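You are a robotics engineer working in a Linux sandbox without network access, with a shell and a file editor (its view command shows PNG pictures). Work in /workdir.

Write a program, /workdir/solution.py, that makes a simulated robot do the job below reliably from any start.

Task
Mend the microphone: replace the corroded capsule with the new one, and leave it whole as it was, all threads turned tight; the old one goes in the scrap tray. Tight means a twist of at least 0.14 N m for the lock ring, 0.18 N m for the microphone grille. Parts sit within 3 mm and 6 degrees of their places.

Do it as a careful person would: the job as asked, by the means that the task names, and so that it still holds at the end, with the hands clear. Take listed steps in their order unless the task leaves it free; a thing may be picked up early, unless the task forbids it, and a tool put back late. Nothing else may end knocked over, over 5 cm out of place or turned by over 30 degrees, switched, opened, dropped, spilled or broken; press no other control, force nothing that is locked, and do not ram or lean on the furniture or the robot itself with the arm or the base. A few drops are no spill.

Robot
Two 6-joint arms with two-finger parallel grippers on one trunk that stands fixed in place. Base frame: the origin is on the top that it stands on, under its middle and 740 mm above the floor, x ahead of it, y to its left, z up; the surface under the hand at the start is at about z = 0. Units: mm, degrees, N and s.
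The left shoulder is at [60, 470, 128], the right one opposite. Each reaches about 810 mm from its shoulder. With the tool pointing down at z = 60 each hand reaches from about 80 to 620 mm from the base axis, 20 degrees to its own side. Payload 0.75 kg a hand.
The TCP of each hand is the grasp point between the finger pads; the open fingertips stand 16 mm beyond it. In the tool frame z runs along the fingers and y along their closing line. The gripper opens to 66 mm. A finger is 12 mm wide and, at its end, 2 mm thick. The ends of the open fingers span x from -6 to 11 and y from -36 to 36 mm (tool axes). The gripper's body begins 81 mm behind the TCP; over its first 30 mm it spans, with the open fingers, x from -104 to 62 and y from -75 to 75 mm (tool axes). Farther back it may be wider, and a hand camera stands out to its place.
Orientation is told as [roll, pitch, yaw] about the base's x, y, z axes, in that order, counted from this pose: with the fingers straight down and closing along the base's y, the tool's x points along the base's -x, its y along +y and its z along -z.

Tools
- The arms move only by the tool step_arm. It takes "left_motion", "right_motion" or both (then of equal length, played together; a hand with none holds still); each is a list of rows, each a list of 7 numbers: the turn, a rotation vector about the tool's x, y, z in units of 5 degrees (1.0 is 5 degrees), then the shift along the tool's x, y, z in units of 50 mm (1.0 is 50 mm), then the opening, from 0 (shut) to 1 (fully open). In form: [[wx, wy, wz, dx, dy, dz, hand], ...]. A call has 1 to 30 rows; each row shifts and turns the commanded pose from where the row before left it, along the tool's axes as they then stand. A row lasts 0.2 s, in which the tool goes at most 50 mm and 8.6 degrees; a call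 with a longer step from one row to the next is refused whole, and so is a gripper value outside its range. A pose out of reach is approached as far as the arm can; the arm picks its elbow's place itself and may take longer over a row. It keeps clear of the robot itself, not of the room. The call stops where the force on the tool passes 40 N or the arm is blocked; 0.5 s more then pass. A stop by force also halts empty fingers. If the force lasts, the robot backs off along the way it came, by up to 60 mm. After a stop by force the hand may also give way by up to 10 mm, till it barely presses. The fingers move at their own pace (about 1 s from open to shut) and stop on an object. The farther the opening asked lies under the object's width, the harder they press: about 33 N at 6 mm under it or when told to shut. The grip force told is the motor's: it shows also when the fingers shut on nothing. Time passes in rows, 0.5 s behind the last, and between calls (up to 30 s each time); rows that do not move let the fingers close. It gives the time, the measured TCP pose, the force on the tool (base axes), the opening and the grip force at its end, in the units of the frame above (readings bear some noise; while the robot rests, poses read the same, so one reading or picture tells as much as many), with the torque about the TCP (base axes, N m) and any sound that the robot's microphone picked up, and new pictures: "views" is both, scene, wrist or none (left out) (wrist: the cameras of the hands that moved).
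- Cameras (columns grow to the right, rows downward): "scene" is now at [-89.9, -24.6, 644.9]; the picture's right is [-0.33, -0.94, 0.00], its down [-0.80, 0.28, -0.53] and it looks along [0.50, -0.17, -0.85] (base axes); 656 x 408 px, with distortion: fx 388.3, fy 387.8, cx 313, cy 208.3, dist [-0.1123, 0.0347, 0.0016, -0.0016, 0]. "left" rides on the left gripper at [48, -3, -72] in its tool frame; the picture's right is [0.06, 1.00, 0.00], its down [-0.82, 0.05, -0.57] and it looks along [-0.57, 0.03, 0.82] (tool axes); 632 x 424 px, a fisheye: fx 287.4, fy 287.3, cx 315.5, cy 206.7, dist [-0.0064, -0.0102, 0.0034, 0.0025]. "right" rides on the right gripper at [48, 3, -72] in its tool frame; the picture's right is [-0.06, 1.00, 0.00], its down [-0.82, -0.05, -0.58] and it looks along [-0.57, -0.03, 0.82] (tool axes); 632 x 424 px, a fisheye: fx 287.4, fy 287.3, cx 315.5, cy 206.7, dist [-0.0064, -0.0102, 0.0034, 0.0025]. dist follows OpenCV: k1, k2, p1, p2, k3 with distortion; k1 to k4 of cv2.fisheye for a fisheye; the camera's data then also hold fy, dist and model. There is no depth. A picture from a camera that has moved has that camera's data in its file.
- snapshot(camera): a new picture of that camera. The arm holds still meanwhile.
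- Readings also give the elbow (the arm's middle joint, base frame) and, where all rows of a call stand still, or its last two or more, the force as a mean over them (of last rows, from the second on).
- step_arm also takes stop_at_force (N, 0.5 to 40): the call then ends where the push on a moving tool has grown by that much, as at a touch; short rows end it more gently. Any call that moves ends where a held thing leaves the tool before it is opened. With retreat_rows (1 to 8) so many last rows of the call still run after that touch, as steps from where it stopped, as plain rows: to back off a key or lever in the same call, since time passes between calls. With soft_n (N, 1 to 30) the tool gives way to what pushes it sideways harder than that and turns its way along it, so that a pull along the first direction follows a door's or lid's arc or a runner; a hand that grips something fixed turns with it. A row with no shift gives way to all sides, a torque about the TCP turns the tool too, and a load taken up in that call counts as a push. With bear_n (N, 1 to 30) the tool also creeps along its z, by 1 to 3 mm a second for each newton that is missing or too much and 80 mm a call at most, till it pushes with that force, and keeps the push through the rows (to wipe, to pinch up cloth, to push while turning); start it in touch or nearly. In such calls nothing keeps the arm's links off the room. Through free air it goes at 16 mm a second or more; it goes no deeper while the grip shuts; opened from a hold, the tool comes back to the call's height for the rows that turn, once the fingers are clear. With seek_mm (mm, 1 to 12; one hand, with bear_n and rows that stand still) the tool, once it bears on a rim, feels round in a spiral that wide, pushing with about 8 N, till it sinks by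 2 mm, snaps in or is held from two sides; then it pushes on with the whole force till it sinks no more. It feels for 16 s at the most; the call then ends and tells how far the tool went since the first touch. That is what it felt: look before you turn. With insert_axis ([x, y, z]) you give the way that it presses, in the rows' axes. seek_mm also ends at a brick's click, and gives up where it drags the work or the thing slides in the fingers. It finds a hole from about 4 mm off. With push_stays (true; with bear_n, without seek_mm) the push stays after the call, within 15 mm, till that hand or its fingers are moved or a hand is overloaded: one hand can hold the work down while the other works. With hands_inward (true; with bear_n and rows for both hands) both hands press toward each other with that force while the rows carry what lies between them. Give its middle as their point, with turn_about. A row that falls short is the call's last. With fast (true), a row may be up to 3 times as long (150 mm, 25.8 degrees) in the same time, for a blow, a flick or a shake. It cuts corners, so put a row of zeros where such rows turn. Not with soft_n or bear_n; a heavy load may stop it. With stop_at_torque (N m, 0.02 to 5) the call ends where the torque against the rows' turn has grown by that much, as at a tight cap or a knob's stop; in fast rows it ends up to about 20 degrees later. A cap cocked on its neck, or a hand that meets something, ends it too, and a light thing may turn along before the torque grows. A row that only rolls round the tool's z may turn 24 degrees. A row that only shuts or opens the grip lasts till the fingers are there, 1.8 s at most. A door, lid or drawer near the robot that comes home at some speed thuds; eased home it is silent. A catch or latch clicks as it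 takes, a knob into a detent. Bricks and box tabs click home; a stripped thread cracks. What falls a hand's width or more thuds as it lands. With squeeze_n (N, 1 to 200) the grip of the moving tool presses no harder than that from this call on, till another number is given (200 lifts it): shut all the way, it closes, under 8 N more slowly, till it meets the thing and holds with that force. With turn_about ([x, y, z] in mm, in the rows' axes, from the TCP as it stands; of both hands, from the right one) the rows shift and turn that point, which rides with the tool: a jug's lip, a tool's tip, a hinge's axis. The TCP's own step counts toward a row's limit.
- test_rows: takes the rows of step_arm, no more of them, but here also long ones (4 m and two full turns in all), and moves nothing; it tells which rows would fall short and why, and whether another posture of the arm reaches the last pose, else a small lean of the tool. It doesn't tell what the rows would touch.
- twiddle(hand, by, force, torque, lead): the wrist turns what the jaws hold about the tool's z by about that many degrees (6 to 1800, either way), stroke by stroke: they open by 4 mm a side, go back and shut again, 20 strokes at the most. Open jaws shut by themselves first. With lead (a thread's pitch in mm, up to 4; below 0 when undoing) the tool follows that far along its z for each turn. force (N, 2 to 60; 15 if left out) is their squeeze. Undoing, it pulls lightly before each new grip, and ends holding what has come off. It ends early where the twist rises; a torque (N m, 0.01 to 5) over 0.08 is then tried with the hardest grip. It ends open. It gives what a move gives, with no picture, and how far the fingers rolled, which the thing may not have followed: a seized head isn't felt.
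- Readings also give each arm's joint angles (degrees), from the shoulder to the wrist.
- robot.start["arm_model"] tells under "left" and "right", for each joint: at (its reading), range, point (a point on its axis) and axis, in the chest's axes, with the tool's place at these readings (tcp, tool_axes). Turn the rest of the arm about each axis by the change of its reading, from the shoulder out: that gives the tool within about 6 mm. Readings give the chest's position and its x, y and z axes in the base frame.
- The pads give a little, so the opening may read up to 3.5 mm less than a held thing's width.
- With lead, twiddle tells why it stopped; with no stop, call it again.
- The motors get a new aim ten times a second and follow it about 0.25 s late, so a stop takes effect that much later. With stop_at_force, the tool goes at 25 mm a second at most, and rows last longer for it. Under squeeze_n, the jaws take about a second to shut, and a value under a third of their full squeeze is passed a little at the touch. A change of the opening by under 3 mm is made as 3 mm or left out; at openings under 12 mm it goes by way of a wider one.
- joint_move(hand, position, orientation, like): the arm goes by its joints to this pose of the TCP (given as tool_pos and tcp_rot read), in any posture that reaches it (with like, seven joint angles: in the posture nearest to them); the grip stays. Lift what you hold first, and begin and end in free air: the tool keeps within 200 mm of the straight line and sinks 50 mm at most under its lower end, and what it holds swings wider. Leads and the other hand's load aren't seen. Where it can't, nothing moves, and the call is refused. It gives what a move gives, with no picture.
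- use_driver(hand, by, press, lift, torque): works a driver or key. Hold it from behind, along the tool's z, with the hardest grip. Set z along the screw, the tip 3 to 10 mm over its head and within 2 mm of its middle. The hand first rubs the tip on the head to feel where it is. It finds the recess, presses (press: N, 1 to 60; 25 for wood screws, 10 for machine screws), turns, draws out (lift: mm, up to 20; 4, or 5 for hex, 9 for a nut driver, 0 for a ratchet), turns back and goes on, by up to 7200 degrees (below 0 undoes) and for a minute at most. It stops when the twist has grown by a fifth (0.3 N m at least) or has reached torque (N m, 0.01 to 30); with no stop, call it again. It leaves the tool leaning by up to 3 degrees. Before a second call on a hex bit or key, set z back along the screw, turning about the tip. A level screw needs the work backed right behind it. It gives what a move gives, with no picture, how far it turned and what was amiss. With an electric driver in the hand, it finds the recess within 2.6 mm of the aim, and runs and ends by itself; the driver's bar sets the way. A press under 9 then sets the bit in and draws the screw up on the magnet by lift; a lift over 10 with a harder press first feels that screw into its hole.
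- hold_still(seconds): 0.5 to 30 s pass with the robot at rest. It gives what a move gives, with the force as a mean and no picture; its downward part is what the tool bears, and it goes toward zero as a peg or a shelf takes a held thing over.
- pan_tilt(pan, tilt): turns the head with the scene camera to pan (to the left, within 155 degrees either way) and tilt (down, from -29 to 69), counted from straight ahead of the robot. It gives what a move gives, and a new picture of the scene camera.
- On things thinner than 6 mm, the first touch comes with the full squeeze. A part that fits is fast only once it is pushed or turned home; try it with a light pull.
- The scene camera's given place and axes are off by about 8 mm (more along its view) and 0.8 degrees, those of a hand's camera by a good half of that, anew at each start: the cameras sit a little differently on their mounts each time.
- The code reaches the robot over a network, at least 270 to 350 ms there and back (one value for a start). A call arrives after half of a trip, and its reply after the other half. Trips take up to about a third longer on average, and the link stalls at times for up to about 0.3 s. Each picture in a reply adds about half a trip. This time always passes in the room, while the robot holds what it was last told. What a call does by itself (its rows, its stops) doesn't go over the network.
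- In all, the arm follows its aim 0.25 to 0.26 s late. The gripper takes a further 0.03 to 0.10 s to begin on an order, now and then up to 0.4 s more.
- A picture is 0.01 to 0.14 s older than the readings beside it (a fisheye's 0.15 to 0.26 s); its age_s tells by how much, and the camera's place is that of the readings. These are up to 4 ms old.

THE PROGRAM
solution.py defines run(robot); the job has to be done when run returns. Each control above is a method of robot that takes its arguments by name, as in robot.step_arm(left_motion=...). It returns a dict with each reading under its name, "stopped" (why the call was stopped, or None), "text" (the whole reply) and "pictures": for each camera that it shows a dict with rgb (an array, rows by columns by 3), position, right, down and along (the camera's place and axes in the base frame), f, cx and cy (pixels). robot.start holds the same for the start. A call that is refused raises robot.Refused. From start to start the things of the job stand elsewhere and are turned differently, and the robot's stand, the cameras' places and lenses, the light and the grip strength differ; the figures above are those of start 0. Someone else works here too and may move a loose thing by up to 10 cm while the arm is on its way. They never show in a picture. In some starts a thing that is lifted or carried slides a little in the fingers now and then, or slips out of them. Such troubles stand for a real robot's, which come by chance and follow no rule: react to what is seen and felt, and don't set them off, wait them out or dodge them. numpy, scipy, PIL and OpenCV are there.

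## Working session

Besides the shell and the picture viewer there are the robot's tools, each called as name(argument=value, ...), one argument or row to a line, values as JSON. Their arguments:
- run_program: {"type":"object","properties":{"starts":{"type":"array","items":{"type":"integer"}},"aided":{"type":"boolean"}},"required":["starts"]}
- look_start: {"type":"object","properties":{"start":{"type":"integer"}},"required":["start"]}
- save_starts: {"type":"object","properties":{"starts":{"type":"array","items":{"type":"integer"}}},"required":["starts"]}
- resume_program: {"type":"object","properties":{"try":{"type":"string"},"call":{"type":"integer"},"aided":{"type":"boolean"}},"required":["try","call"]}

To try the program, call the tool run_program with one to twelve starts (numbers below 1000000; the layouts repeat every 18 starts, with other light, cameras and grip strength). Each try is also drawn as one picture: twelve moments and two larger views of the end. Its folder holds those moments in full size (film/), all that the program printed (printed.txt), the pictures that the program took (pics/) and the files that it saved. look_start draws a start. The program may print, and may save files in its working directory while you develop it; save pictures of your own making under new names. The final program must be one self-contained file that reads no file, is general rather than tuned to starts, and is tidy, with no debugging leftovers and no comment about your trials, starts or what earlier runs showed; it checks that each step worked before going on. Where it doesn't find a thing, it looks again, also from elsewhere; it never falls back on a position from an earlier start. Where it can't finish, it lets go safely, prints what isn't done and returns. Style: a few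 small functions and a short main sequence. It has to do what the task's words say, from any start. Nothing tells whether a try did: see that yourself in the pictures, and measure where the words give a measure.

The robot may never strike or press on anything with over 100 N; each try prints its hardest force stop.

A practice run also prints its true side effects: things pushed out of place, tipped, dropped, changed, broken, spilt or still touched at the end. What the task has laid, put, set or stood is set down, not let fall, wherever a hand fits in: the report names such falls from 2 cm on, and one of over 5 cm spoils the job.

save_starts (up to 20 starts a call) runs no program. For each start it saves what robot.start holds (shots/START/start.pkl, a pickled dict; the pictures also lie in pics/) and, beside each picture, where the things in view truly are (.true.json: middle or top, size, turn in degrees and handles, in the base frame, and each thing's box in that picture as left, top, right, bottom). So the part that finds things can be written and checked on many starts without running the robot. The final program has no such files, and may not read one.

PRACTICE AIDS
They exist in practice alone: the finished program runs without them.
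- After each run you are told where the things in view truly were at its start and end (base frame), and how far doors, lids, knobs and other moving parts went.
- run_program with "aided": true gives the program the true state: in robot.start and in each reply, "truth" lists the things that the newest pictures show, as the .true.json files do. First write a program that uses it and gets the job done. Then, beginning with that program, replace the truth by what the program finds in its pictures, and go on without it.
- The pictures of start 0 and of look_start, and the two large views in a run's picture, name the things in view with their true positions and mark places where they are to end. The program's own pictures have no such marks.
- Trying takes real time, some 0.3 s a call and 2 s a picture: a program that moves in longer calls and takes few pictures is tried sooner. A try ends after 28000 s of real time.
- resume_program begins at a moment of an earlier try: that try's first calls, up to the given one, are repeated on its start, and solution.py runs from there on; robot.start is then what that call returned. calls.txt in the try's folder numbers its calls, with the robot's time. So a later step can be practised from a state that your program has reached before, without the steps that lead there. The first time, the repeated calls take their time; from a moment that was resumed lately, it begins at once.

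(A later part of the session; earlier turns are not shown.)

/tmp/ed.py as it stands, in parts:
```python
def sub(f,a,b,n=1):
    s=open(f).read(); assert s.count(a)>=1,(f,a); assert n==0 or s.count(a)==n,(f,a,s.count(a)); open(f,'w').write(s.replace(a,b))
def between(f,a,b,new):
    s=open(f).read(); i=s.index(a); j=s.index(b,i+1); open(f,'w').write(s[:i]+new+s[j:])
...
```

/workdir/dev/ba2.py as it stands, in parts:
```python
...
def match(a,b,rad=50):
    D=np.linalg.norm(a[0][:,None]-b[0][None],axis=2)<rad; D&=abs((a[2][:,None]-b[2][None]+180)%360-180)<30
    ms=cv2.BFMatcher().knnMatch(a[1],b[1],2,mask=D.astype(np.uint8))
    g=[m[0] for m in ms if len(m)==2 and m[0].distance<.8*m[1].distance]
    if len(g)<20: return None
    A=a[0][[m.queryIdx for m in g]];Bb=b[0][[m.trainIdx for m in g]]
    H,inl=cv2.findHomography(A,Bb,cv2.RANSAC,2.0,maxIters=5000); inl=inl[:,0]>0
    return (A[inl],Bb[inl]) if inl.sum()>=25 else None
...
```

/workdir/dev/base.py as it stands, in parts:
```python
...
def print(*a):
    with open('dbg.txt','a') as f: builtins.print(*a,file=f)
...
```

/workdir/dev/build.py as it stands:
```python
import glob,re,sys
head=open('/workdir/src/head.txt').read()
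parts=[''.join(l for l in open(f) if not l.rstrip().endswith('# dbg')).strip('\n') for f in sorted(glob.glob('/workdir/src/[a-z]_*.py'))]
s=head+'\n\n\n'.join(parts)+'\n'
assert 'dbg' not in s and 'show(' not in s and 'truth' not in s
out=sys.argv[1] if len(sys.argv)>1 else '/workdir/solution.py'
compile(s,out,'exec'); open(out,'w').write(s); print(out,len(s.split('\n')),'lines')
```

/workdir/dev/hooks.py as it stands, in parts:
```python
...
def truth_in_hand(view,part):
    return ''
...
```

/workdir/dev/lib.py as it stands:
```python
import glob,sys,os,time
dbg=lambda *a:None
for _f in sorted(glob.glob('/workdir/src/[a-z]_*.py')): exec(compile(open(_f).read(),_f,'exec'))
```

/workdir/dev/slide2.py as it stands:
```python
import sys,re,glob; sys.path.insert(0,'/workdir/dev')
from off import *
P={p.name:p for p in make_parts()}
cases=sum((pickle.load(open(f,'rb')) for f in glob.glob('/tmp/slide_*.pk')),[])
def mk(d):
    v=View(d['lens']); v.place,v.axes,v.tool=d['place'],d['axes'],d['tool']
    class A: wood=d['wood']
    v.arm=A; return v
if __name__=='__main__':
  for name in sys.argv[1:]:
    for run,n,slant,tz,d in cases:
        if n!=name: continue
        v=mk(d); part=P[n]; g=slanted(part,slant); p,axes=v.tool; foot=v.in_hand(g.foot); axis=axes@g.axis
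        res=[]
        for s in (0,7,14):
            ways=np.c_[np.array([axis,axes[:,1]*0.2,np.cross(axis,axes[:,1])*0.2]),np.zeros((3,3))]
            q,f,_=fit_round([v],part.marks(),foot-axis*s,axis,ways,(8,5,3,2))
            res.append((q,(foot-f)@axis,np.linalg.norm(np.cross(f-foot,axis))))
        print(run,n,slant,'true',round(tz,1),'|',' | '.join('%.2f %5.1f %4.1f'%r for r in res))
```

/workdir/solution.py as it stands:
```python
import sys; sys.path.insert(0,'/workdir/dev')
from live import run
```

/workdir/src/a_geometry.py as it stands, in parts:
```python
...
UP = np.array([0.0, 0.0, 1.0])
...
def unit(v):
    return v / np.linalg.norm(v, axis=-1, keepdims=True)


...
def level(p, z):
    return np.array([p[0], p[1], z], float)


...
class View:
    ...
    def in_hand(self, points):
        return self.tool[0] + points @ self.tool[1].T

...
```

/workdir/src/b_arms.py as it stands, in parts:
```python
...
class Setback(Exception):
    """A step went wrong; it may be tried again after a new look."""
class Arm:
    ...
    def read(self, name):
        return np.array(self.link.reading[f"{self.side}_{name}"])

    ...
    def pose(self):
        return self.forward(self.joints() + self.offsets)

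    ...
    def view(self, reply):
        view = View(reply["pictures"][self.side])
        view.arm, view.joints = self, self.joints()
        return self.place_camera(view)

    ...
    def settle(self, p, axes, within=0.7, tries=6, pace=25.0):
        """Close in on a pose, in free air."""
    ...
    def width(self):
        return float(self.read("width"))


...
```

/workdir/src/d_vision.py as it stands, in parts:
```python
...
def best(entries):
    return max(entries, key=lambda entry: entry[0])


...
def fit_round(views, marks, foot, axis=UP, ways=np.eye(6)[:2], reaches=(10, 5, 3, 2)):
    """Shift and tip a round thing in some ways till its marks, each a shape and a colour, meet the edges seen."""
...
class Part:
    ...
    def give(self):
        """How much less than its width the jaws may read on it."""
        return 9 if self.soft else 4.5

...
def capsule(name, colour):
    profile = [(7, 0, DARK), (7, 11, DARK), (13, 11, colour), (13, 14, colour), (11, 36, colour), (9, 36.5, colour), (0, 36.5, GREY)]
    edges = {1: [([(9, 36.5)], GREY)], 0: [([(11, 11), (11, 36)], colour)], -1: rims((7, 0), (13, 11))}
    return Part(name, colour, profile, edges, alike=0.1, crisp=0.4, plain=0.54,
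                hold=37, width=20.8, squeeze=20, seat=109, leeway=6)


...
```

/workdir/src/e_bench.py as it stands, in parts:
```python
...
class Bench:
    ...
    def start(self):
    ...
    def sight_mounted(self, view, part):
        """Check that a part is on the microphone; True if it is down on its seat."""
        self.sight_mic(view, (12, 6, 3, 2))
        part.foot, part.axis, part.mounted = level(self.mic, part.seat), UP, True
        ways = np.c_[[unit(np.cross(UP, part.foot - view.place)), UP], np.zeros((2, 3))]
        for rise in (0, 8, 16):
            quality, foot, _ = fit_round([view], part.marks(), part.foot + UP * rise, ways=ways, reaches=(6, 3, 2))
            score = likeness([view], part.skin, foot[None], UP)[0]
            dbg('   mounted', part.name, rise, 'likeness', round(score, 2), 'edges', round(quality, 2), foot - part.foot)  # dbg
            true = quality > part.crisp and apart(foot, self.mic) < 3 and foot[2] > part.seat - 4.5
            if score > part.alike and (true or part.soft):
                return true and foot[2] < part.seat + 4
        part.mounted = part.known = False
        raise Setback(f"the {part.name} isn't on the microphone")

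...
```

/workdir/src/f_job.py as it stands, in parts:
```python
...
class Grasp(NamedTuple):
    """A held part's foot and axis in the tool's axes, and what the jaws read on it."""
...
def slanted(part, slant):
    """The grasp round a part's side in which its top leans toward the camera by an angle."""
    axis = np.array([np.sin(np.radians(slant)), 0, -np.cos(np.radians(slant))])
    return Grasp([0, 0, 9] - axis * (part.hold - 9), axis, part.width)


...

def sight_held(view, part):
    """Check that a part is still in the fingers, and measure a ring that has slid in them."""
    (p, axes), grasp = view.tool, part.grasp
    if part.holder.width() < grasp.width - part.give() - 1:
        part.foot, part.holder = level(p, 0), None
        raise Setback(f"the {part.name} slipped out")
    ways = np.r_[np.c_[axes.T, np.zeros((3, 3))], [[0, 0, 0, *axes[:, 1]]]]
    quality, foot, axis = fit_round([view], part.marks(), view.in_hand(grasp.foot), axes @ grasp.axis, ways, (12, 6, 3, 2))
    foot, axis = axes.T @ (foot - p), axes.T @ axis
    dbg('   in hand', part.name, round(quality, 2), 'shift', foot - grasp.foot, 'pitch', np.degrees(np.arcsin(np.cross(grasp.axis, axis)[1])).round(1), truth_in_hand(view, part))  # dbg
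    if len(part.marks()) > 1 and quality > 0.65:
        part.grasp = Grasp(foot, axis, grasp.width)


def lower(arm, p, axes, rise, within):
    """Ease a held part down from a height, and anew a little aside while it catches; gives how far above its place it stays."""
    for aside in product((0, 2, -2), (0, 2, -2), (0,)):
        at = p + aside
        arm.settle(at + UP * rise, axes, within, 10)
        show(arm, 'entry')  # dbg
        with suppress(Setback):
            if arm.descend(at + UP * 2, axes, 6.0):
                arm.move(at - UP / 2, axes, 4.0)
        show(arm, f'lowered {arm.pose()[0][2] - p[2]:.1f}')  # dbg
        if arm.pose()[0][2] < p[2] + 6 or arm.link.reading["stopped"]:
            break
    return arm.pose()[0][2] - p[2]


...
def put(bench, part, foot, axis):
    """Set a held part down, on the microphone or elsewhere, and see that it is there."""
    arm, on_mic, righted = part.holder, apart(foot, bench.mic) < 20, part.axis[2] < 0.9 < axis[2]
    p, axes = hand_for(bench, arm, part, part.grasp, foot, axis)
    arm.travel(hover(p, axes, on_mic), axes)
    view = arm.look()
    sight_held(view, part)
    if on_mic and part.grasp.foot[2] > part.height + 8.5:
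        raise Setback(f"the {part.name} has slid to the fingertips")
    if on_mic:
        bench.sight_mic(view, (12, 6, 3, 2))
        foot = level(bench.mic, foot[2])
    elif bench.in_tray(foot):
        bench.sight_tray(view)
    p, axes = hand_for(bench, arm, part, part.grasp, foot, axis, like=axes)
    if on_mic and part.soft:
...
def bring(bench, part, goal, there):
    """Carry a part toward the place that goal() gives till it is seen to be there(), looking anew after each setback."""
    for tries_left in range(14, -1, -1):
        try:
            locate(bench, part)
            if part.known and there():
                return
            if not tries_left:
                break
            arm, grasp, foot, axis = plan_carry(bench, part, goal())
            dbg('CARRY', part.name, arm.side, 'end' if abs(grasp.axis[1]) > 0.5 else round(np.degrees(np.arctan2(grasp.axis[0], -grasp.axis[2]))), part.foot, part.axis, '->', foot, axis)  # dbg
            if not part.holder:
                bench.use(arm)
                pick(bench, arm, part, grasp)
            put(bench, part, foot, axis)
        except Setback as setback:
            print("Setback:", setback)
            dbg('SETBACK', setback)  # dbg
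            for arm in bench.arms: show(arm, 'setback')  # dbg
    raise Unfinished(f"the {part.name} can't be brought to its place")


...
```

```bash
cd /workdir && cat > /tmp/sl.py <<'E'
import glob,re,collections
C=collections.Counter(); S=collections.defaultdict(list)
for f in sorted(glob.glob('/workdir/runs/03[3-9]_*/dbg.txt')+glob.glob('/workdir/runs/0[4-9][0-9]_*/dbg.txt')):
    cur=None; inj=False
    for l in open(f):
        m=re.match(r'CARRY (grille|foam sock|lock ring|old capsule|new capsule) (\w+) (\S+) \[.*?\] \[(.*?)\] ->',l)
        if m:
            z=float(m[4].split()[2]); cur=(m[1],'up' if z>0.9 else 'head' if z<-0.9 else 'lying'); C[cur]+=1; sl=m[3]; inj=False
        elif 'DROP' in l.upper() and 'SETBACK' not in l: inj=True
        elif l.startswith('SETBACK') and ('left the tool' in l or 'slipped' in l) and cur and not inj:
            S[cur].append(f.split('/')[3].replace('_start','_')+':'+sl); cur=None
for k in sorted(C): print(k,C[k],len(S[k]),S[k])
E
python /tmp/sl.py; cat dev/dropx.py | head -60
```

```text
('foam sock', 'head') 8 0 []
('foam sock', 'lying') 42 0 []
('foam sock', 'up') 250 6 ['035_30:0', '037_1001:0', '037_1019:0', '057_2016:0', '057_2016:0', '057_3009:0']
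('grille', 'head') 9 0 []
('grille', 'lying') 53 1 ['035_18:-45']
('grille', 'up') 220 3 ['033_0:0', '037_1017:0', '056_3009:0']
('lock ring', 'head') 37 0 []
('lock ring', 'lying') 29 0 []
('lock ring', 'up') 237 2 ['035_30:0', '054_2001:0']
('new capsule', 'head') 1 0 []
('new capsule', 'lying') 58 4 ['056_3000:45', '059_3015:45', '059_3015:90', '059_3015:end']
('new capsule', 'up') 127 2 ['033_2:0', '045_2005:0']
('old capsule', 'lying') 12 0 []
('old capsule', 'up') 114 0 []
import sys; sys.path.insert(0,'/workdir/dev')
import live
from live import *
_put=live.put; _rest=live.rest_pose
state={'left':0,'rng':None}
def drop(bench,part,foot,axis):
    arm,rng=part.holder,state['rng']; p,axes=hand_for(bench,arm,part,part.grasp,foot,axis)
    wide=min(1,(part.grasp.width+12)/66); z=arm.pose()[0][2]
    if z<120 and rng.random()<0.3: arm.rise(rng.uniform(z+30,SAFE)); rows=[[0.]*6+[wide]]
    else:
        arm.rise(SAFE); over=level(p,max(p[2],SAFE)); rows=arm.rows_to(arm.solve(over,axes)+arm.sag); k=rng.integers(len(rows))
        rows=rows[:k+3]
        for r in rows[k:]: r[6]=wide
    arm.play(rows); arm.grip(wide*66); arm.aim=arm.read_pose(); arm.grip(0); dbg('DROP',part.name,arm.pose()[0])
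    raise Setback('injected')
def put(bench,part,foot,axis):
    if state['left']>0 and axis[2]>0.9 and not state.get('just'):
        state['left']-=1; return drop(bench,part,foot,axis)
    return _put(bench,part,foot,axis)
def rest_pose(views,part,near,floors):
    out=_rest(views,part,near,floors); t=[t for t in views[-1].truth or [] if TRUE[part.name] in t['name'] and 'centre' in t]
    d=views[-1].arm.link.robot
    dbg('REST',part.name,d.n,len(views),'near',near[:2],'est',round(out[0],2),out[1]+out[2]*part.height/2,out[2],'true',(t[0]['centre'],t[0]['tilt']) if t else None)
    return out
live.put=put; live.rest_pose=rest_pose
def experiment(robot,count):
    bench=Bench(robot); grille,foam,ring,old,new=bench.parts
    state['rng']=np.random.default_rng(int(robot.start['pictures']['left']['rgb'].sum())+SEED)
    bench.start(); res=[]
    for part in (grille,foam,ring,new):
        for k in range(count):
            state['left']=1; goal=[None]
            def where():
                if goal[0] is None: goal[0]=next(bench.free_spots(bench.nearest_arms(bench.mic)[:1],part,bench.mic))
                return goal[0]
            try:
                bring(bench,part,where,lambda:state['left']==0 and not part.mounted and part.axis[2]>0.9 and goal[0] is not None and apart(part.foot,goal[0])<15); res.append(part.name[0]+'+')
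            except (Unfinished,robot.Refused) as e:
                dbg('FAILED',part.name,e); res.append(part.name[0]+'-')
                for arm in bench.arms:
                    with suppress(Setback): arm.grip(66); arm.rise(SAFE)
                part.holder=None; break
    print(' '.join(res)); dbg('RESULT',' '.join(res)); withdraw(bench)
SEED=0
def install(count,seed=0):
    global SEED; SEED=seed
    live._run=lambda robot:experiment(robot,count)
    return live.run
def install_job(prob,seed=0):
    seen=set()
    def put2(bench,part,foot,axis):
        if state['rng'] is None: state['rng']=np.random.default_rng(int(bench.link.robot.start['pictures']['left']['rgb'].sum())+seed)
        key=part.name,bool(apart(foot,bench.mic)<20)
        if key not in seen:
            seen.add(key)
            if state['rng'].random()<prob: return drop(bench,part,foot,axis)
        return _put(bench,part,foot,axis)
    live.put=put2
    return live.run
def drop_mic(bench,part,foot,axis):
```

```bash
cd /workdir && cat /tmp/ed.py && python - <<'E'
exec(open('/tmp/ed.py').read())
between(J,'def sight_held(view, part):','def lower(arm','''def sight_held(view, part):
    """Check that a part is still in the fingers; by the rims on its top, measure how it has slid or tipped in them."""
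    (p, axes), grasp, rims = view.tool, part.grasp, part.edges.get(1, [])
    if part.holder.width() < grasp.width - part.give() - 1:
        part.foot, part.holder = level(p, 0), None
        raise Setback(f"the {part.name} slipped out")
    foot, axis = view.in_hand(grasp.foot), axes @ grasp.axis
    ways = np.r_[np.c_[axes.T, np.zeros((3, 3))], [[0, 0, 0, *axes[:, 1]]]]
    if len(rims) > 1:
        quality, foot, axis = fit_round([view], rims, foot, axis, ways, (12, 6, 3, 2))
        if quality > 0.65:
            part.grasp = Grasp(axes.T @ (foot - p), axes.T @ axis, grasp.width)
    elif rims:
        quality, seen, _ = best(fit_round([view], rims, foot - axis * guess, axis, ways[:3], (8, 5, 3, 2)) for guess in (0, 7, 14))
        slide = (foot - seen) @ axis
        if quality > 0.75 and 4 < slide < 17 and np.linalg.norm(np.cross(foot - seen, axis)) < 3.5:
            part.grasp = grasp._replace(foot=grasp.foot - grasp.axis * slide)
    dbg('   in hand', part.name, round(quality, 2) if rims else 0.0, 'shift', part.grasp.foot - grasp.foot, 'pitch', np.degrees(np.arcsin(np.cross(grasp.axis, part.grasp.axis)[1])).round(1), truth_in_hand(view, part))  # dbg


''')
sub(J,"if on_mic and part.grasp.foot[2] > part.height + 8.5:","if on_mic and part.pitch and part.grasp.foot[2] > part.height + 8.5:")
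sub(J,"range(14, -1, -1)","range(20, -1, -1)")
sub(V,"alike=0.1, crisp=0.4, plain=0.54","alike=0.03, crisp=0.36, plain=0.54")
E
grep -n "def sight_held" -A24 src/f_job.py | tail -8
cat > dev/slide3.py <<'E'
import sys; sys.path.insert(0,'/workdir/dev')
from slide2 import *
import lib
lib.truth_in_hand=lambda *a:''
for run,n,slant,tz,d in cases:
    if 'caps' not in n: continue
    v=mk(d); part=P[n]; g=part.grasp=slanted(part,slant)
    class H: width=lambda:20.8
    part.holder=H
    sight_held(v,part); s=(part.grasp.foot-g.foot)
    if abs(s).max()>0 or tz<-22: print(run,n,slant,tz,s.round(1))
E
python dev/slide3.py
```

```text
def sub(f,a,b,n=1):
    s=open(f).read(); assert s.count(a)>=1,(f,a); assert n==0 or s.count(a)==n,(f,a,s.count(a)); open(f,'w').write(s.replace(a,b))
def between(f,a,b,new):
    s=open(f).read(); i=s.index(a); j=s.index(b,i+1); open(f,'w').write(s[:i]+new+s[j:])
G,A,C,V,B,J=['/workdir/src/'+x for x in ('a_geometry.py','b_arms.py','c_calibration.py','d_vision.py','e_bench.py','f_job.py')]
175-    dbg('   in hand', part.name, round(quality, 2) if rims else 0.0, 'shift', part.grasp.foot - grasp.foot, 'pitch', np.degrees(np.arcsin(np.cross(grasp.axis, part.grasp.axis)[1])).round(1), truth_in_hand(view, part))  # dbg
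176-
177-
178-def lower(arm, p, axes, rise, within):
179-    """Ease a held part down from a height, and anew a little aside while it catches; gives how far above its place it stays."""
180-    for aside in product((0, 2, -2), (0, 2, -2), (0,)):
181-        at = p + aside
182-        arm.settle(at + UP * rise, axes, within, 10)
059_start3019 new capsule 0.0 -22.34 [0. 0. 0.]
059_start3015 new capsule 0.0 -27.75 [ 0.   0.  10.3]
059_start3015 new capsule 0.0 -24.13 [0.  0.  6.8]
059_start3020 new capsule 0.0 -31.79 [ 0.   0.  13.8]
050_start2011 new capsule 0.0 -32.99 [ 0.   0.  11.8]
035_start20 old capsule 0.0 -23.23 [0. 0. 0.]
035_start20 new capsule 0.0 -23.41 [0.  0.  5.9]
054_start2001 new capsule 0.0 -22.01 [0. 0. 0.]
```

```bash
cd /workdir && python - <<'E'
exec(open('/tmp/ed.py').read())
s=open(J).read(); i=s.index('def sight_held'); j=s.index('def lower(arm')
b=s[i:j].replace('grasp, rims =','grasp, marks =').replace('len(rims)','len(marks)').replace('], rims,','], marks,').replace('elif rims','elif marks').replace('if rims else','if marks else')
open(J,'w').write(s[:i]+b+s[j:]); print(b)
E
cat > dev/slidex.py <<'E'
import sys; sys.path.insert(0,'/workdir/dev')
import live
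from live import *
_gt=live.grip_true
def install():
    done=[]
    def grip_true(arm,part):
        if part.name=='new capsule' and not done:
            rng=np.random.default_rng(int(arm.link.robot.start['pictures']['left']['rgb'].sum())); d=rng.uniform(7,13); done.append(1)
            p,axes=arm.pose(); arm.settle(p+UP*d,axes,0.8,8); part.foot=part.foot+UP*d; dbg('INJECT slide',d)
        _gt(arm,part)
    live.grip_true=grip_true
    return live.run
E
printf "import sys; sys.path.insert(0,'/workdir/dev')\nimport slidex\nrun=slidex.install()\n" > solution.py
```

```text
def sight_held(view, part):
    """Check that a part is still in the fingers; by the rims on its top, measure how it has slid or tipped in them."""
    (p, axes), grasp, marks = view.tool, part.grasp, part.edges.get(1, [])
    if part.holder.width() < grasp.width - part.give() - 1:
        part.foot, part.holder = level(p, 0), None
        raise Setback(f"the {part.name} slipped out")
    foot, axis = view.in_hand(grasp.foot), axes @ grasp.axis
    ways = np.r_[np.c_[axes.T, np.zeros((3, 3))], [[0, 0, 0, *axes[:, 1]]]]
    if len(marks) > 1:
        quality, foot, axis = fit_round([view], marks, foot, axis, ways, (12, 6, 3, 2))
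        if quality > 0.65:
            part.grasp = Grasp(axes.T @ (foot - p), axes.T @ axis, grasp.width)
    elif marks:
        quality, seen, _ = best(fit_round([view], marks, foot - axis * guess, axis, ways[:3], (8, 5, 3, 2)) for guess in (0, 7, 14))
        slide = (foot - seen) @ axis
        if quality > 0.75 and 4 < slide < 17 and np.linalg.norm(np.cross(foot - seen, axis)) < 3.5:
            part.grasp = grasp._replace(foot=grasp.foot - grasp.axis * slide)
    dbg('   in hand', part.name, round(quality, 2) if marks else 0.0, 'shift', part.grasp.foot - grasp.foot, 'pitch', np.degrees(np.arcsin(np.cross(grasp.axis, part.grasp.axis)[1])).round(1), truth_in_hand(view, part))  # dbg
```

run_program(
  starts=[3014,3015,3016,3020],
  aided=true,
)

```text
start 3014: the program ran to its end; ended at 986 s after 564 calls; force stops 0; side effects: none; picture: runs/060_start3014/film.png
truly, at the start (base frame, mm): desk microphone middle [288.0, -8.0, 60.0], turned -115.0 degrees; new capsule middle [132.0, 38.0, 18.0], turned -101.0 degrees; microphone grille middle [288.0, -8.0, 134.0], turned -115.0 degrees; scrap tray top [270.0, -186.0, 4.0], turned -76.0 degrees; scrap tray middle [270.0, -186.0, 15.0], turned -76.0 degrees; microphone leaflet middle [532.0, -31.0, 133.0], turned -96.0 degrees; microphone board middle [277.0, 235.0, 11.0], turned -83.0 degrees; teal t-shirt middle [522.0, -352.0, 44.0], its own corners (two of the hem, then the upper outer ends) [[428.0, -360.0, 4.0], [532.0, -334.0, 2.0], [441.0, -481.0, 12.0], [453.0, -293.0, 1.0]], the middle of its top edge [632.0, -384.0, 4.0], 12% lying open; blue plug middle [449.0, 296.0, 15.0], turned 49.0 degrees; blue plug middle [487.0, 296.0, 15.0], turned 42.0 degrees; red plug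 middle [521.0, 296.0, 15.0], turned 42.0 degrees
truly, at the end (base frame, mm): desk microphone middle [290.0, -11.0, 60.0], turned -118.0 degrees; microphone grille middle [290.0, -11.0, 134.0], turned -64.0 degrees; corroded capsule middle [265.0, -184.0, 22.0], turned -117.0 degrees; scrap tray top [270.0, -186.0, 4.0], turned -76.0 degrees; microphone board middle [277.0, 235.0, 11.0], turned -83.0 degrees; scrap tray middle [270.0, -186.0, 15.0], turned -76.0 degrees; blue plug middle [449.0, 296.0, 15.0], turned 49.0 degrees; blue patch lead middle [468.0, 393.0, 11.0]; blue plug middle [487.0, 296.0, 15.0], turned 42.0 degrees; teal t-shirt middle [522.0, -352.0, 44.0], its own corners (two of the hem, then the upper outer ends) [[428.0, -360.0, 4.0], [532.0, -334.0, 2.0], [441.0, -481.0, 12.0], [453.0, -293.0, 1.0]], the middle of its top edge [632.0, -384.0, 4.0], 12% lying open; red plug middle [521.0, 296.0, 15.0], turned 42.0 degrees; red patch lead middle [540.0, 392.0, 11.0]; short lead board middle [540.0, 360.0, 5.0], turned -90.0 degrees; red plug middle [559.0, 296.0, 15.0], turned 76.0 degrees; orange plug middle [593.0, 296.0, 15.0], turned 54.0 degrees
Setback: the fingers missed the lock ring
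Setback: a move was stopped: stopped in row 6 (right hand): the held thing left the tool; the commanded pose is now the measured one
The lock ring takes a twist of 0.49 N m.
The grille takes a twist of 0.48 N m.
Done: the new capsule is in, both threads are tight and the old capsule is in the scrap tray.

start 3015: the program ran to its end; ended at 819 s after 462 calls; force stops 0; side effects: none; picture: runs/060_start3015/film.png
truly, at the start (base frame, mm): desk microphone middle [152.0, -82.0, 60.0], turned -86.0 degrees; new capsule middle [117.0, 33.0, 18.0], turned -14.0 degrees; microphone grille middle [152.0, -82.0, 134.0], turned -86.0 degrees; scrap tray top [141.0, -234.0, 4.0], turned -97.0 degrees; teal t-shirt middle [472.0, -402.0, 44.0], its own corners (two of the hem, then the upper outer ends) [[378.0, -410.0, 4.0], [482.0, -384.0, 2.0], [391.0, -531.0, 12.0], [403.0, -343.0, 1.0]], the middle of its top edge [582.0, -434.0, 4.0], 12% lying open; blue patch lead middle [418.0, 343.0, 11.0]; red patch lead middle [490.0, 342.0, 11.0]; short lead board middle [490.0, 310.0, 5.0], turned -90.0 degrees; orange patch lead middle [562.0, 343.0, 11.0]; blue plug middle [399.0, 246.0, 15.0], turned 49.0 degrees; blue plug middle [437.0, 246.0, 15.0], turned 42.0 degrees; scrap tray middle [141.0, -234.0, 15.0], turned -97.0 degrees; red plug middle [471.0, 246.0, 15.0], turned 42.0 degrees; red plug middle [509.0, 246.0, 15.0], turned 76.0 degrees; orange plug middle [543.0, 246.0, 15.0], turned 54.0 degrees; orange plug middle [581.0, 246.0, 15.0], turned 153.0 degrees
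truly, at the end (base frame, mm): desk microphone middle [152.0, -82.0, 60.0], turned -86.0 degrees; microphone grille middle [152.0, -82.0, 134.0], turned -43.0 degrees; corroded capsule middle [146.0, -228.0, 22.0], turned -107.0 degrees; scrap tray top [141.0, -234.0, 4.0], turned -97.0 degrees; scrap tray middle [141.0, -234.0, 15.0], turned -97.0 degrees; microphone board middle [235.0, 170.0, 11.0], turned -90.0 degrees; blue plug middle [399.0, 246.0, 15.0], turned 49.0 degrees; blue patch lead middle [418.0, 343.0, 11.0]; blue plug middle [437.0, 246.0, 15.0], turned 42.0 degrees; teal t-shirt middle [472.0, -402.0, 44.0], its own corners (two of the hem, then the upper outer ends) [[378.0, -410.0, 4.0], [482.0, -384.0, 2.0], [391.0, -531.0, 12.0], [403.0, -343.0, 1.0]], the middle of its top edge [582.0, -434.0, 4.0], 12% lying open; red plug middle [471.0, 246.0, 15.0], turned 42.0 degrees; red patch lead middle [490.0, 342.0, 11.0]; short lead board middle [490.0, 310.0, 5.0], turned -90.0 degrees; red plug middle [509.0, 246.0, 15.0], turned 76.0 degrees; microphone leaflet middle [503.0, -80.0, 133.0], turned -86.0 degrees; orange plug middle [543.0, 246.0, 15.0], turned 54.0 degrees
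Setback: a move was stopped: stopped in row 8 (right hand): the held thing left the tool; the commanded pose is now the measured one
The lock ring takes a twist of 0.50 N m.
The grille takes a twist of 0.43 N m.
Done: the new capsule is in, both threads are tight and the old capsule is in the scrap tray.

start 3016: the program ran to its end; ended at 961 s after 528 calls; force stops 0; side effects: none; picture: runs/060_start3016/film.png
truly, at the start (base frame, mm): desk microphone middle [311.0, 53.0, 60.0], turned -55.0 degrees; new capsule middle [113.0, 211.0, 18.0], turned -158.0 degrees; microphone grille middle [311.0, 53.0, 134.0], turned -55.0 degrees; scrap tray top [161.0, -126.0, 4.0], turned -86.0 degrees; blue plug middle [399.0, 346.0, 15.0], turned 49.0 degrees; microphone board middle [235.0, 270.0, 11.0], turned -90.0 degrees; blue plug middle [437.0, 346.0, 15.0], turned 42.0 degrees; scrap tray middle [161.0, -126.0, 15.0], turned -86.0 degrees; red plug middle [471.0, 346.0, 15.0], turned 42.0 degrees; microphone leaflet middle [534.0, 18.0, 133.0], turned -86.0 degrees; red plug middle [509.0, 346.0, 15.0], turned 76.0 degrees; blue patch lead middle [418.0, 443.0, 11.0]; orange plug middle [543.0, 346.0, 15.0], turned 54.0 degrees; short lead board middle [490.0, 410.0, 5.0], turned -90.0 degrees; red patch lead middle [490.0, 442.0, 11.0]; orange plug middle [581.0, 346.0, 15.0], turned 153.0 degrees
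truly, at the end (base frame, mm): desk microphone middle [310.0, 53.0, 60.0], turned -56.0 degrees; microphone grille middle [310.0, 53.0, 134.0], turned -4.0 degrees; corroded capsule middle [160.0, -124.0, 22.0], turned -75.0 degrees; scrap tray top [161.0, -126.0, 4.0], turned -86.0 degrees; microphone board middle [235.0, 270.0, 11.0], turned -90.0 degrees; blue plug middle [399.0, 346.0, 15.0], turned 49.0 degrees; blue plug middle [437.0, 346.0, 15.0], turned 42.0 degrees; scrap tray middle [161.0, -126.0, 15.0], turned -86.0 degrees; teal t-shirt middle [472.0, -303.0, 44.0], its own corners (two of the hem, then the upper outer ends) [[378.0, -310.0, 4.0], [482.0, -284.0, 2.0], [391.0, -431.0, 12.0], [403.0, -243.0, 1.0]], the middle of its top edge [582.0, -334.0, 4.0], 12% lying open; blue patch lead middle [418.0, 443.0, 11.0]; red plug middle [471.0, 346.0, 15.0], turned 42.0 degrees; red plug middle [509.0, 346.0, 15.0], turned 76.0 degrees; short lead board middle [490.0, 410.0, 5.0], turned -90.0 degrees; red patch lead middle [490.0, 442.0, 11.0]; orange plug middle [543.0, 346.0, 15.0], turned 54.0 degrees; orange plug middle [581.0, 346.0, 15.0], turned 153.0 degrees
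The lock ring takes a twist of 0.42 N m.
Setback: the grille isn't where it was
Setback: a move was stopped: stopped in row 6 (left hand): the held thing left the tool; the commanded pose is now the measured one
The grille takes a twist of 0.55 N m.
Done: the new capsule is in, both threads are tight and the old capsule is in the scrap tray.

start 3020: the program ran to its end; ended at 772 s after 438 calls; force stops 0; side effects: none; picture: runs/060_start3020/film.png
truly, at the start (base frame, mm): desk microphone middle [188.0, -26.0, 60.0], turned -63.0 degrees; new capsule middle [225.0, 170.0, 29.0], turned -90.0 degrees; microphone grille middle [188.0, -26.0, 134.0], turned -63.0 degrees; scrap tray top [212.0, -186.0, 4.0], turned -94.0 degrees; scrap tray middle [212.0, -186.0, 15.0], turned -94.0 degrees; microphone board middle [285.0, 220.0, 11.0], turned -90.0 degrees; microphone leaflet middle [559.0, -6.0, 133.0], turned -85.0 degrees; teal t-shirt middle [522.0, -352.0, 44.0], its own corners (two of the hem, then the upper outer ends) [[428.0, -360.0, 4.0], [532.0, -334.0, 2.0], [441.0, -481.0, 12.0], [453.0, -293.0, 1.0]], the middle of its top edge [632.0, -384.0, 4.0], 12% lying open; blue plug middle [449.0, 296.0, 15.0], turned 49.0 degrees; blue plug middle [487.0, 296.0, 15.0], turned 42.0 degrees; red plug middle [521.0, 296.0, 15.0], turned 42.0 degrees; red plug middle [559.0, 296.0, 15.0], turned 76.0 degrees
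truly, at the end (base frame, mm): desk microphone middle [187.0, -26.0, 60.0], turned -62.0 degrees; microphone grille middle [187.0, -26.0, 134.0], turned -21.0 degrees; corroded capsule middle [218.0, -182.0, 22.0], turned -72.0 degrees; scrap tray top [212.0, -186.0, 4.0], turned -94.0 degrees; microphone board middle [285.0, 220.0, 11.0], turned -90.0 degrees; scrap tray middle [212.0, -186.0, 15.0], turned -94.0 degrees; blue plug middle [449.0, 296.0, 15.0], turned 49.0 degrees; blue patch lead middle [468.0, 393.0, 11.0]; blue plug middle [487.0, 296.0, 15.0], turned 42.0 degrees; teal t-shirt middle [522.0, -352.0, 44.0], its own corners (two of the hem, then the upper outer ends) [[428.0, -360.0, 4.0], [532.0, -334.0, 2.0], [441.0, -481.0, 12.0], [453.0, -293.0, 1.0]], the middle of its top edge [632.0, -384.0, 4.0], 12% lying open; red plug middle [521.0, 296.0, 15.0], turned 42.0 degrees; red patch lead middle [540.0, 392.0, 11.0]; short lead board middle [540.0, 360.0, 5.0], turned -90.0 degrees; red plug middle [559.0, 296.0, 15.0], turned 76.0 degrees; orange plug middle [593.0, 296.0, 15.0], turned 54.0 degrees
The lock ring takes a twist of 0.39 N m.
The grille takes a twist of 0.40 N m.
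Done: the new capsule is in, both threads are tight and the old capsule is in the scrap tray.
```

```bash
cd /workdir && for s in 3014 3015 3016 3020; do echo == $s; grep  "SETBACK\|CARRY\|INJECT\|in hand new\|lowered" runs/060_start$s/dbg.txt | awk '/SETBACK/{print prev; print} /CARRY/{prev=$0} /INJECT/{n=3} n>0{print; n--}' | cut -c1-170; done
```

```text
== 3014
INJECT slide 9.089767379256237
   in hand new capsule 1.0 shift [ 0.    0.   10.91] pitch 0.0 ('true-tcp', array([ -3.29,   0.44, -27.84]), 2)
[250] lowered -2.5 t=432 r p=[290.7  -8.8 155.5] tw=-5 F=[ 6.1 11.   4.1] Tz=-0.02 w=20.7 g=16.3  
CARRY lock ring right 0 [ 292.25 -312.5     0.  ] [0. 0. 1.] -> [290.31  -8.21 114.7 ] [0. 0. 1.]
SETBACK the fingers missed the lock ring
CARRY lock ring right 0 [ 194.87 -318.24    0.58] [0. 0. 1.] -> [292.   -8.  114.7] [0. 0. 1.]
SETBACK a move was stopped: stopped in row 6 (right hand): the held thing left the tool; the commanded pose is now the measured one
== 3015
INJECT slide 8.477661159833648
   in hand new capsule 0.95 shift [ 0.04  0.   10.8 ] pitch 0.0 ('true-tcp', array([ -1.19,   3.12, -28.76]), 1)
[225] lowered -1.1 t=401 r p=[154.3 -84.6 156.2] tw=-2 F=[1.9 6.  2.2] Tz=-0.01 w=20.8 g=19.5  
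CARRY lock ring right 0 [ 279.32 -240.      0.  ] [0. 0. 1.] -> [154.4  -84.61 114.7 ] [0. 0. 1.]
SETBACK a move was stopped: stopped in row 8 (right hand): the held thing left the tool; the commanded pose is now the measured one
== 3016
INJECT slide 7.812540927046403
   in hand new capsule 0.79 shift [0.05 0.   8.97] pitch 0.0 ('true-tcp', array([ -8.69,   1.48, -30.51]), 2)
[228] lowered -1.1 t=414 l p=[320.5  51.4 157.9] tw=-0 F=[ 4.3 -8.   5.3] Tz=0.0 w=20.8 g=16.9  
CARRY grille left 0 [184.02 107.79   0.  ] [0. 0. 1.] -> [318.54  53.3  104.8 ] [0. 0. 1.]
SETBACK the grille isn't where it was
CARRY grille left 0 [109.36 107.34   0.78] [0. 0. 1.] -> [320.   52.  104.8] [0. 0. 1.]
SETBACK a move was stopped: stopped in row 6 (left hand): the held thing left the tool; the commanded pose is now the measured one
== 3020
INJECT slide 11.415665179247519
   in hand new capsule 1.0 shift [ 0.07  0.   16.06] pitch 0.0 ('true-tcp', array([ -7.3 ,   1.59, -31.45]), 0)
[218] lowered -3.6 t=392 l p=[194.3 -26.9 158.7] tw=1 F=[-0.6  6.6 -1.8] Tz=0.04 w=20.7 g=18.2  
```

```bash
cd /workdir && for s in 3014 3015 3016; do echo == $s; grep -B6 -A3 "SETBACK a move was stopped" runs/060_start$s/dbg.txt | sed -E 's/M\[[^ ]* //; s/ (F|O|N)\[[^ ]*//g' | cut -c1-230; done; grep -B7 "SETBACK the fingers missed" runs/060_start3014/dbg.txt | cut -c1-200
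```

```text
== 3014
   inspect lock ring [ 192. -324.    0.] -> 1.74 [ 194.87 -318.24    0.58] [0. 0. 1.]
CARRY lock ring right 0 [ 194.87 -318.24    0.58] [0. 0. 1.] -> [292.   -8.  114.7] [0. 0. 1.]
      [299] 343_right R[190,-318,7]-171 G[154,-64,34]-26
   part lock ring score 1.84 flipped 1.13 [ 194.69 -317.89    0.58] [0. 0. 1.] moved [-0.18  0.35]
[304] closed on lock ring t=542 r p=[ 194.2 -317.7   20.5] tw=0 F=[1.6 1.  2. ] Tz=0.02 w=37.7 g=26.9  
[307] closed on lock ring t=546 r p=[ 194.1 -317.9   20.4] tw=-11 F=[0.9 1.6 0.5] Tz=-0.01 w=35.0 g=26.9  
SETBACK a move was stopped: stopped in row 6 (right hand): the held thing left the tool; the commanded pose is now the measured one
[308] setback t=549 l p=[230.5 330.7 260.5] tw=-35 F=[ 0.7 -0.4  0. ] Tz=-0.01 w=66.0 g=0.1 stopped in row 6 (right hand): the held thing left the tool; 
[308] setback t=549 r p=[ 192.8 -320.6  133.4] tw=-11 F=[ 0.  -0.4  0.3] Tz=-0.05 w=0.0 g=21.2 stopped in row 6 (right hand): the held thing left the tool; 
      [309] 353_right R[190,-334,7]-163 G[154,-64,34]-26
== 3015
   mic [154.4  -84.61] moved [-0.41 -0.16] 0.98
   mounted new capsule 0 likeness 0.32 edges 1.0 [-0.38  0.11  2.41]
CARRY lock ring right 0 [ 279.32 -240.      0.  ] [0. 0. 1.] -> [154.4  -84.61 114.7 ] [0. 0. 1.]
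      [231] 269_right R[276,-238,7]-107 G[289,-138,34]-46
   part lock ring score 1.9 flipped 1.14 [ 279.37 -240.1     0.  ] [0. 0. 1.] moved [ 0.05 -0.1 ]
[235] closed on lock ring t=416 r p=[ 278.6 -240.    18.4] tw=-1 F=[-1.2 -2.4  3.7] Tz=0.03 w=35.0 g=22.8  
SETBACK a move was stopped: stopped in row 8 (right hand): the held thing left the tool; the commanded pose is now the measured one
[236] setback t=420 l p=[230.5 330.2 257.7] tw=-33 F=[-0.1  0.3 -0.8] Tz=-0.03 w=66.0 g=0.1 stopped in row 8 (right hand): the held thing left the tool; ['heard: thud']
[236] setback t=420 r p=[ 276.7 -241.3  204.4] tw=-1 F=[0.9 1.6 0. ] Tz=0.0 w=1.2 g=0.1 stopped in row 8 (right hand): the held thing left the tool; ['heard: thud']
      [237] 276_right R[254,-235,7]-106 G[289,-138,34]-46
== 3016
   rest grille 1.10 0.53 0.45 0.41 0.42 0.40
   inspect grille [112. 108.   0.] -> 1.1 [109.36 107.34   0.78] [0. 0. 1.]
CARRY grille left 0 [109.36 107.34   0.78] [0. 0. 1.] -> [320.   52.  104.8] [0. 0. 1.]
      [406] 455_left R[310,53,119]-69 G[102,107,34]-18
   part grille score 1.43 flipped 0.47 [110.17 107.86   0.78] [0. 0. 1.] moved [0.81 0.52]
[412] closed on grille t=740 l p=[110.4 108.2  33.9] tw=24 F=[-0.6  2.7  4.9] Tz=-0.02 w=49.8 g=17.8  
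SETBACK a move was stopped: stopped in row 6 (left hand): the held thing left the tool; the commanded pose is now the measured one
[413] setback t=742 l p=[110.6 108.3 136.2] tw=23 F=[ 0.5  0.4 -2.7] Tz=-0.02 w=1.3 g=0.0 stopped in row 6 (left hand): the held thing left the tool;  
[413] setback t=742 r p=[ 228.3 -331.8  258.3] tw=36 F=[0.5 0.6 0.4] Tz=0.04 w=66.0 g=0.1 stopped in row 6 (left hand): the held thing left the tool;  
      [414] 464_left R[310,53,119]-69 G[98,118,34]-13
      [253] 293_right M[288,-9,60]-115 N[288,-8,127]-140 F[137,-159,15]-91 G[154,-64,34]-26 O[265,-184,22]-117
   mic [290.31  -8.21] moved [ 0.02 -0.51] 0.92
   mounted new capsule 0 likeness 0.32 edges 1.0 [ 0.3  -0.19  3.48]
CARRY lock ring right 0 [ 292.25 -312.5     0.  ] [0. 0. 1.] -> [290.31  -8.21 114.7 ] [0. 0. 1.]
      [256] 296_right M[288,-9,60]-115 N[288,-8,127]-140 F[137,-159,15]-91 R[288,-313,7]-163 G[154,-64,34]-26 O[265,-184,22]-117
   part lock ring score 1.73 flipped 1.1 [ 292.06 -312.79    0.  ] [0. 0. 1.] moved [-0.19 -0.3 ]
[262] closed on lock ring t=450 r p=[ 292.3 -313.7   19.3] tw=5 F=[ 3.1  2.4 -2.3] Tz=-0.01 w=0.0 g=20.4  
SETBACK the fingers missed the lock ring
```

```bash
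cd /workdir && cat > /tmp/mz.py <<'E'
import glob,re,collections,numpy as np
D=collections.defaultdict(list)
for f in sorted(glob.glob('/workdir/runs/03[3-9]_*/dbg.txt')+glob.glob('/workdir/runs/0[4-9][0-9]_*/dbg.txt')):
    for l in open(f):
        m=re.match(r'\s+mounted (.*?) 0 likeness (\S+) edges (\S+) \[(.*)\]',l)
        if m and float(m[3])>{'grille':0.3,'lock ring':0.48}.get(m[1],0.4):
            v=[float(x) for x in m[4].split()]; D[m[1]].append((v[2],round(np.hypot(*v[:2]),1),float(m[3]),f.split('/')[3]))
for k,v in D.items():
    a=np.array([r[:2] for r in v]); print(k,len(v),'z',np.percentile(a[:,0],[0,2,10,50,90,98,100]).round(1),'xy',np.percentile(a[:,1],[50,90,98,100]).round(1))
    print('    hi',sorted(v)[-5:]); print('    lo',sorted(v)[:4])
E
python /tmp/mz.py
```

```text
grille 195 z [-14.6  -0.6   0.2   1.1   2.4   4.1   4.6] xy [0.3 0.7 1.  3.4]
    hi [(4.1, np.float64(0.3), 0.46, '045_start2003'), (4.37, np.float64(0.2), 0.51, '045_start2003'), (4.41, np.float64(0.2), 0.52, '045_start2003'), (4.5, np.float64(0.6), 0.5, '038_start52'), (4.6, np.float64(0.7), 0.52, '038_start52')]
    lo [(-14.65, np.float64(3.4), 0.45, '035_start25'), (-1.71, np.float64(0.9), 0.44, '059_start3020'), (-1.3, np.float64(0.3), 0.46, '060_start3020'), (-1.25, np.float64(0.6), 0.41, '050_start2012')]
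foam sock 330 z [-7.8 -3.8 -2.1 -0.4  0.7  2.1 10.8] xy [0.4 1.  1.4 5.6]
    hi [(2.16, np.float64(0.8), 0.62, '037_start25'), (2.5, np.float64(0.5), 0.53, '037_start1017'), (2.75, np.float64(0.6), 0.47, '057_start3009'), (3.23, np.float64(0.3), 0.46, '051_start2012'), (10.8, np.float64(1.8), 0.42, '034_start5')]
    lo [(-7.77, np.float64(5.6), 0.42, '034_start1'), (-7.52, np.float64(5.6), 0.42, '034_start1'), (-5.58, np.float64(1.1), 0.55, '051_start2012'), (-4.94, np.float64(0.0), 0.81, '052_start2010')]
lock ring 187 z [-3.7 -1.5 -0.6  0.6  2.5  3.7 15.6] xy [0.3 0.6 0.8 1.4]
    hi [(3.66, np.float64(0.6), 0.75, '034_start17'), (3.73, np.float64(0.4), 0.76, '045_start2005'), (3.93, np.float64(0.5), 0.73, '045_start2003'), (15.1, np.float64(1.4), 0.65, '049_start2002'), (15.59, np.float64(1.3), 0.65, '049_start2002')]
    lo [(-3.69, np.float64(0.7), 0.62, '033_start14'), (-2.55, np.float64(0.7), 0.62, '059_start3020'), (-1.89, np.float64(0.7), 0.65, '060_start3020'), (-1.59, np.float64(0.8), 0.62, '050_start2012')]
old capsule 87 z [-3.8 -3.  -1.7 -0.2  1.4  2.1  2.6] xy [0.4 0.9 1.3 1.6]
    hi [(1.94, np.float64(0.7), 0.63, '059_start3023'), (2.0, np.float64(0.6), 0.69, '038_start44'), (2.04, np.float64(0.1), 0.88, '037_start1001'), (2.25, np.float64(0.5), 0.52, '049_start2009'), (2.56, np.float64(0.4), 0.82, '054_start2001')]
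    lo [(-3.76, np.float64(0.4), 0.88, '050_start2012'), (-3.15, np.float64(0.5), 0.92, '060_start3020'), (-2.96, np.float64(0.8), 0.85, '059_start3020'), (-2.8, np.float64(0.2), 0.76, '054_start2003')]
new capsule 79 z [-2.  -2.  -1.5  0.8  2.4  3.1  3.5] xy [0.3 1.  1.4 2. ]
    hi [(2.68, np.float64(1.0), 1.0, '045_start2004'), (2.8, np.float64(1.3), 1.0, '059_start3019'), (3.01, np.float64(0.2), 1.0, '060_start3020'), (3.17, np.float64(0.8), 1.0, '033_start16'), (3.48, np.float64(0.4), 1.0, '060_start3014')]
    lo [(-2.05, np.float64(0.1), 1.0, '037_start1002'), (-2.04, np.float64(0.6), 1.0, '056_start3000'), (-1.9, np.float64(0.2), 1.0, '038_start37'), (-1.89, np.float64(0.0), 1.0, '045_start2005')]
```

```bash
cd /workdir && for r in 045_start2003 038_start52; do echo == $r; grep "mounted\|SETBACK\|CARRY\|calibration" runs/$r/dbg.txt | cut -c1-150 | grep -v CARRY; done; grep -h "isn't seated" runs/0[3-6]*/dbg.txt | sort | uniq -c
```

```text
== 045_start2003
calibration 0.17620411841756667 6475 [(array([ 0.2, -0.1,  0.3, -0.2,  0.8,  1.8]), array([ 53.6,  -1.8, -80.6])), (array([ 0. ,  0. ,  0.2, -0.3,  1.
   mounted grille 0 likeness 0.44 edges 0.51 [ 0.32 -0.07  1.21]
SETBACK injected
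   mounted grille 0 likeness 0.53 edges 0.51 [ 0.23 -0.06  4.37]
   mounted grille 0 likeness 0.52 edges 0.52 [ 0.2  -0.05  4.41]
SETBACK the microphone isn't where it was
   mounted grille 0 likeness 0.73 edges 0.46 [0.23 0.1  4.1 ]
SETBACK the microphone isn't where it was
   mounted grille 0 likeness 0.75 edges 0.38 [0.17 0.04 3.73]
   mounted foam sock 0 likeness 0.76 edges 0.62 [ 0.64 -0.15  1.13]
SETBACK injected
   mounted foam sock 0 likeness 0.84 edges 0.92 [ 0.52 -0.14 -1.82]
   mounted foam sock 0 likeness 0.87 edges 0.95 [ 0.55 -0.15 -1.67]
   mounted lock ring 0 likeness 0.98 edges 0.62 [ 0.46 -0.1   0.68]
SETBACK injected
   mounted lock ring 0 likeness 0.99 edges 0.31 [ 0.57 -0.14  3.84]
   mounted lock ring 8 likeness 1.1 edges 0.25 [ 0.67 -0.16 12.3 ]
   mounted lock ring 16 likeness 1.1 edges 0.25 [ 0.66 -0.16 12.29]
   mounted lock ring 0 likeness 0.99 edges 0.36 [ 0.41 -0.1   4.11]
   mounted lock ring 8 likeness 1.1 edges 0.25 [ 0.63 -0.15 12.45]
   mounted lock ring 16 likeness 1.1 edges 0.24 [ 0.61 -0.14 12.43]
   mounted lock ring 0 likeness 0.91 edges 0.63 [-0.04 -0.23  3.14]
   mounted lock ring 0 likeness 0.89 edges 0.73 [ 0.45 -0.09  3.93]
   mounted old capsule 0 likeness 0.32 edges 0.82 [ 0.14 -0.02 -1.64]
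   mounted new capsule 0 likeness 0.25 edges 1.0 [-0.17 -0.04  1.24]
   mounted lock ring 0 likeness 0.94 edges 0.72 [ 0.36 -0.23  1.16]
   mounted foam sock 0 likeness 0.81 edges 0.72 [0.04 0.18 0.57]
   mounted grille 0 likeness 0.55 edges 0.47 [ 0.12 -0.05  1.08]
== 038_start52
calibration 0.18534541982905273 7155 [(array([-0.6,  0.1,  0.3,  0. ,  0.8,  2.1]), array([ 45.2,  -2.1, -79.4])), (array([-0.4,  0.2, -0.3,  2.8, -1.
   mounted grille 0 likeness 0.68 edges 0.54 [0.54 0.4  1.49]
SETBACK injected
   mounted grille 0 likeness 0.73 edges 0.52 [0.57 0.37 4.6 ]
   mounted grille 0 likeness 0.73 edges 0.5 [0.54 0.36 4.5 ]
   mounted foam sock 0 likeness 0.77 edges 0.8 [0.41 0.27 0.34]
   mounted lock ring 0 likeness 0.93 edges 0.67 [0.66 0.44 1.66]
   mounted old capsule 0 likeness 0.41 edges 0.88 [-0.02  0.01 -0.08]
SETBACK injected
SETBACK injected
   mounted new capsule 0 likeness 0.26 edges 1.0 [0.43 0.27 2.18]
   mounted lock ring 0 likeness 1.02 edges 0.7 [0.56 0.26 1.84]
SETBACK injected
   mounted foam sock 0 likeness 0.78 edges 0.87 [ 0.22 -0.39  0.24]
   mounted grille 0 likeness 0.64 edges 0.5 [ 0.54 -0.18  1.3 ]
```

```bash
cd /workdir && python - <<'E'
exec(open('/tmp/ed.py').read())
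sub(B,"""        ways = np.c_[[unit(np.cross(UP, part.foot - view.place)), UP], np.zeros((2, 3))]
""","""        ways, slack = np.c_[[unit(np.cross(UP, part.foot - view.place)), UP], np.zeros((2, 3))], 4.2 if part.soft else 5.5
""")
sub(B,"foot[2] > part.seat - 4.5","foot[2] > part.seat - slack")
sub(B,"foot[2] < part.seat + 4\n","foot[2] < part.seat + slack\n")
E
python dev/build.py; python -m pyflakes solution.py 2>&1 | head; wc -l solution.py; grep -n "dbg\|show(\|truth" solution.py; awk 'length>140' solution.py | wc -l; head -8 solution.py
```

```text
/workdir/solution.py 1383 lines
python3.13: No module named pyflakes
1382 solution.py
0
"""Replace a microphone's corroded capsule.

The hand cameras are first calibrated on the bench's wood grain. Grille, foam sock and lock ring come off and are
parked, the old capsule goes to the scrap tray, and the new capsule and the parked parts go on in reverse order.
Each step is checked by sight or by feel; after a setback the part is looked for and the step is tried again.
"""
from contextlib import suppress
from dataclasses import dataclass
```

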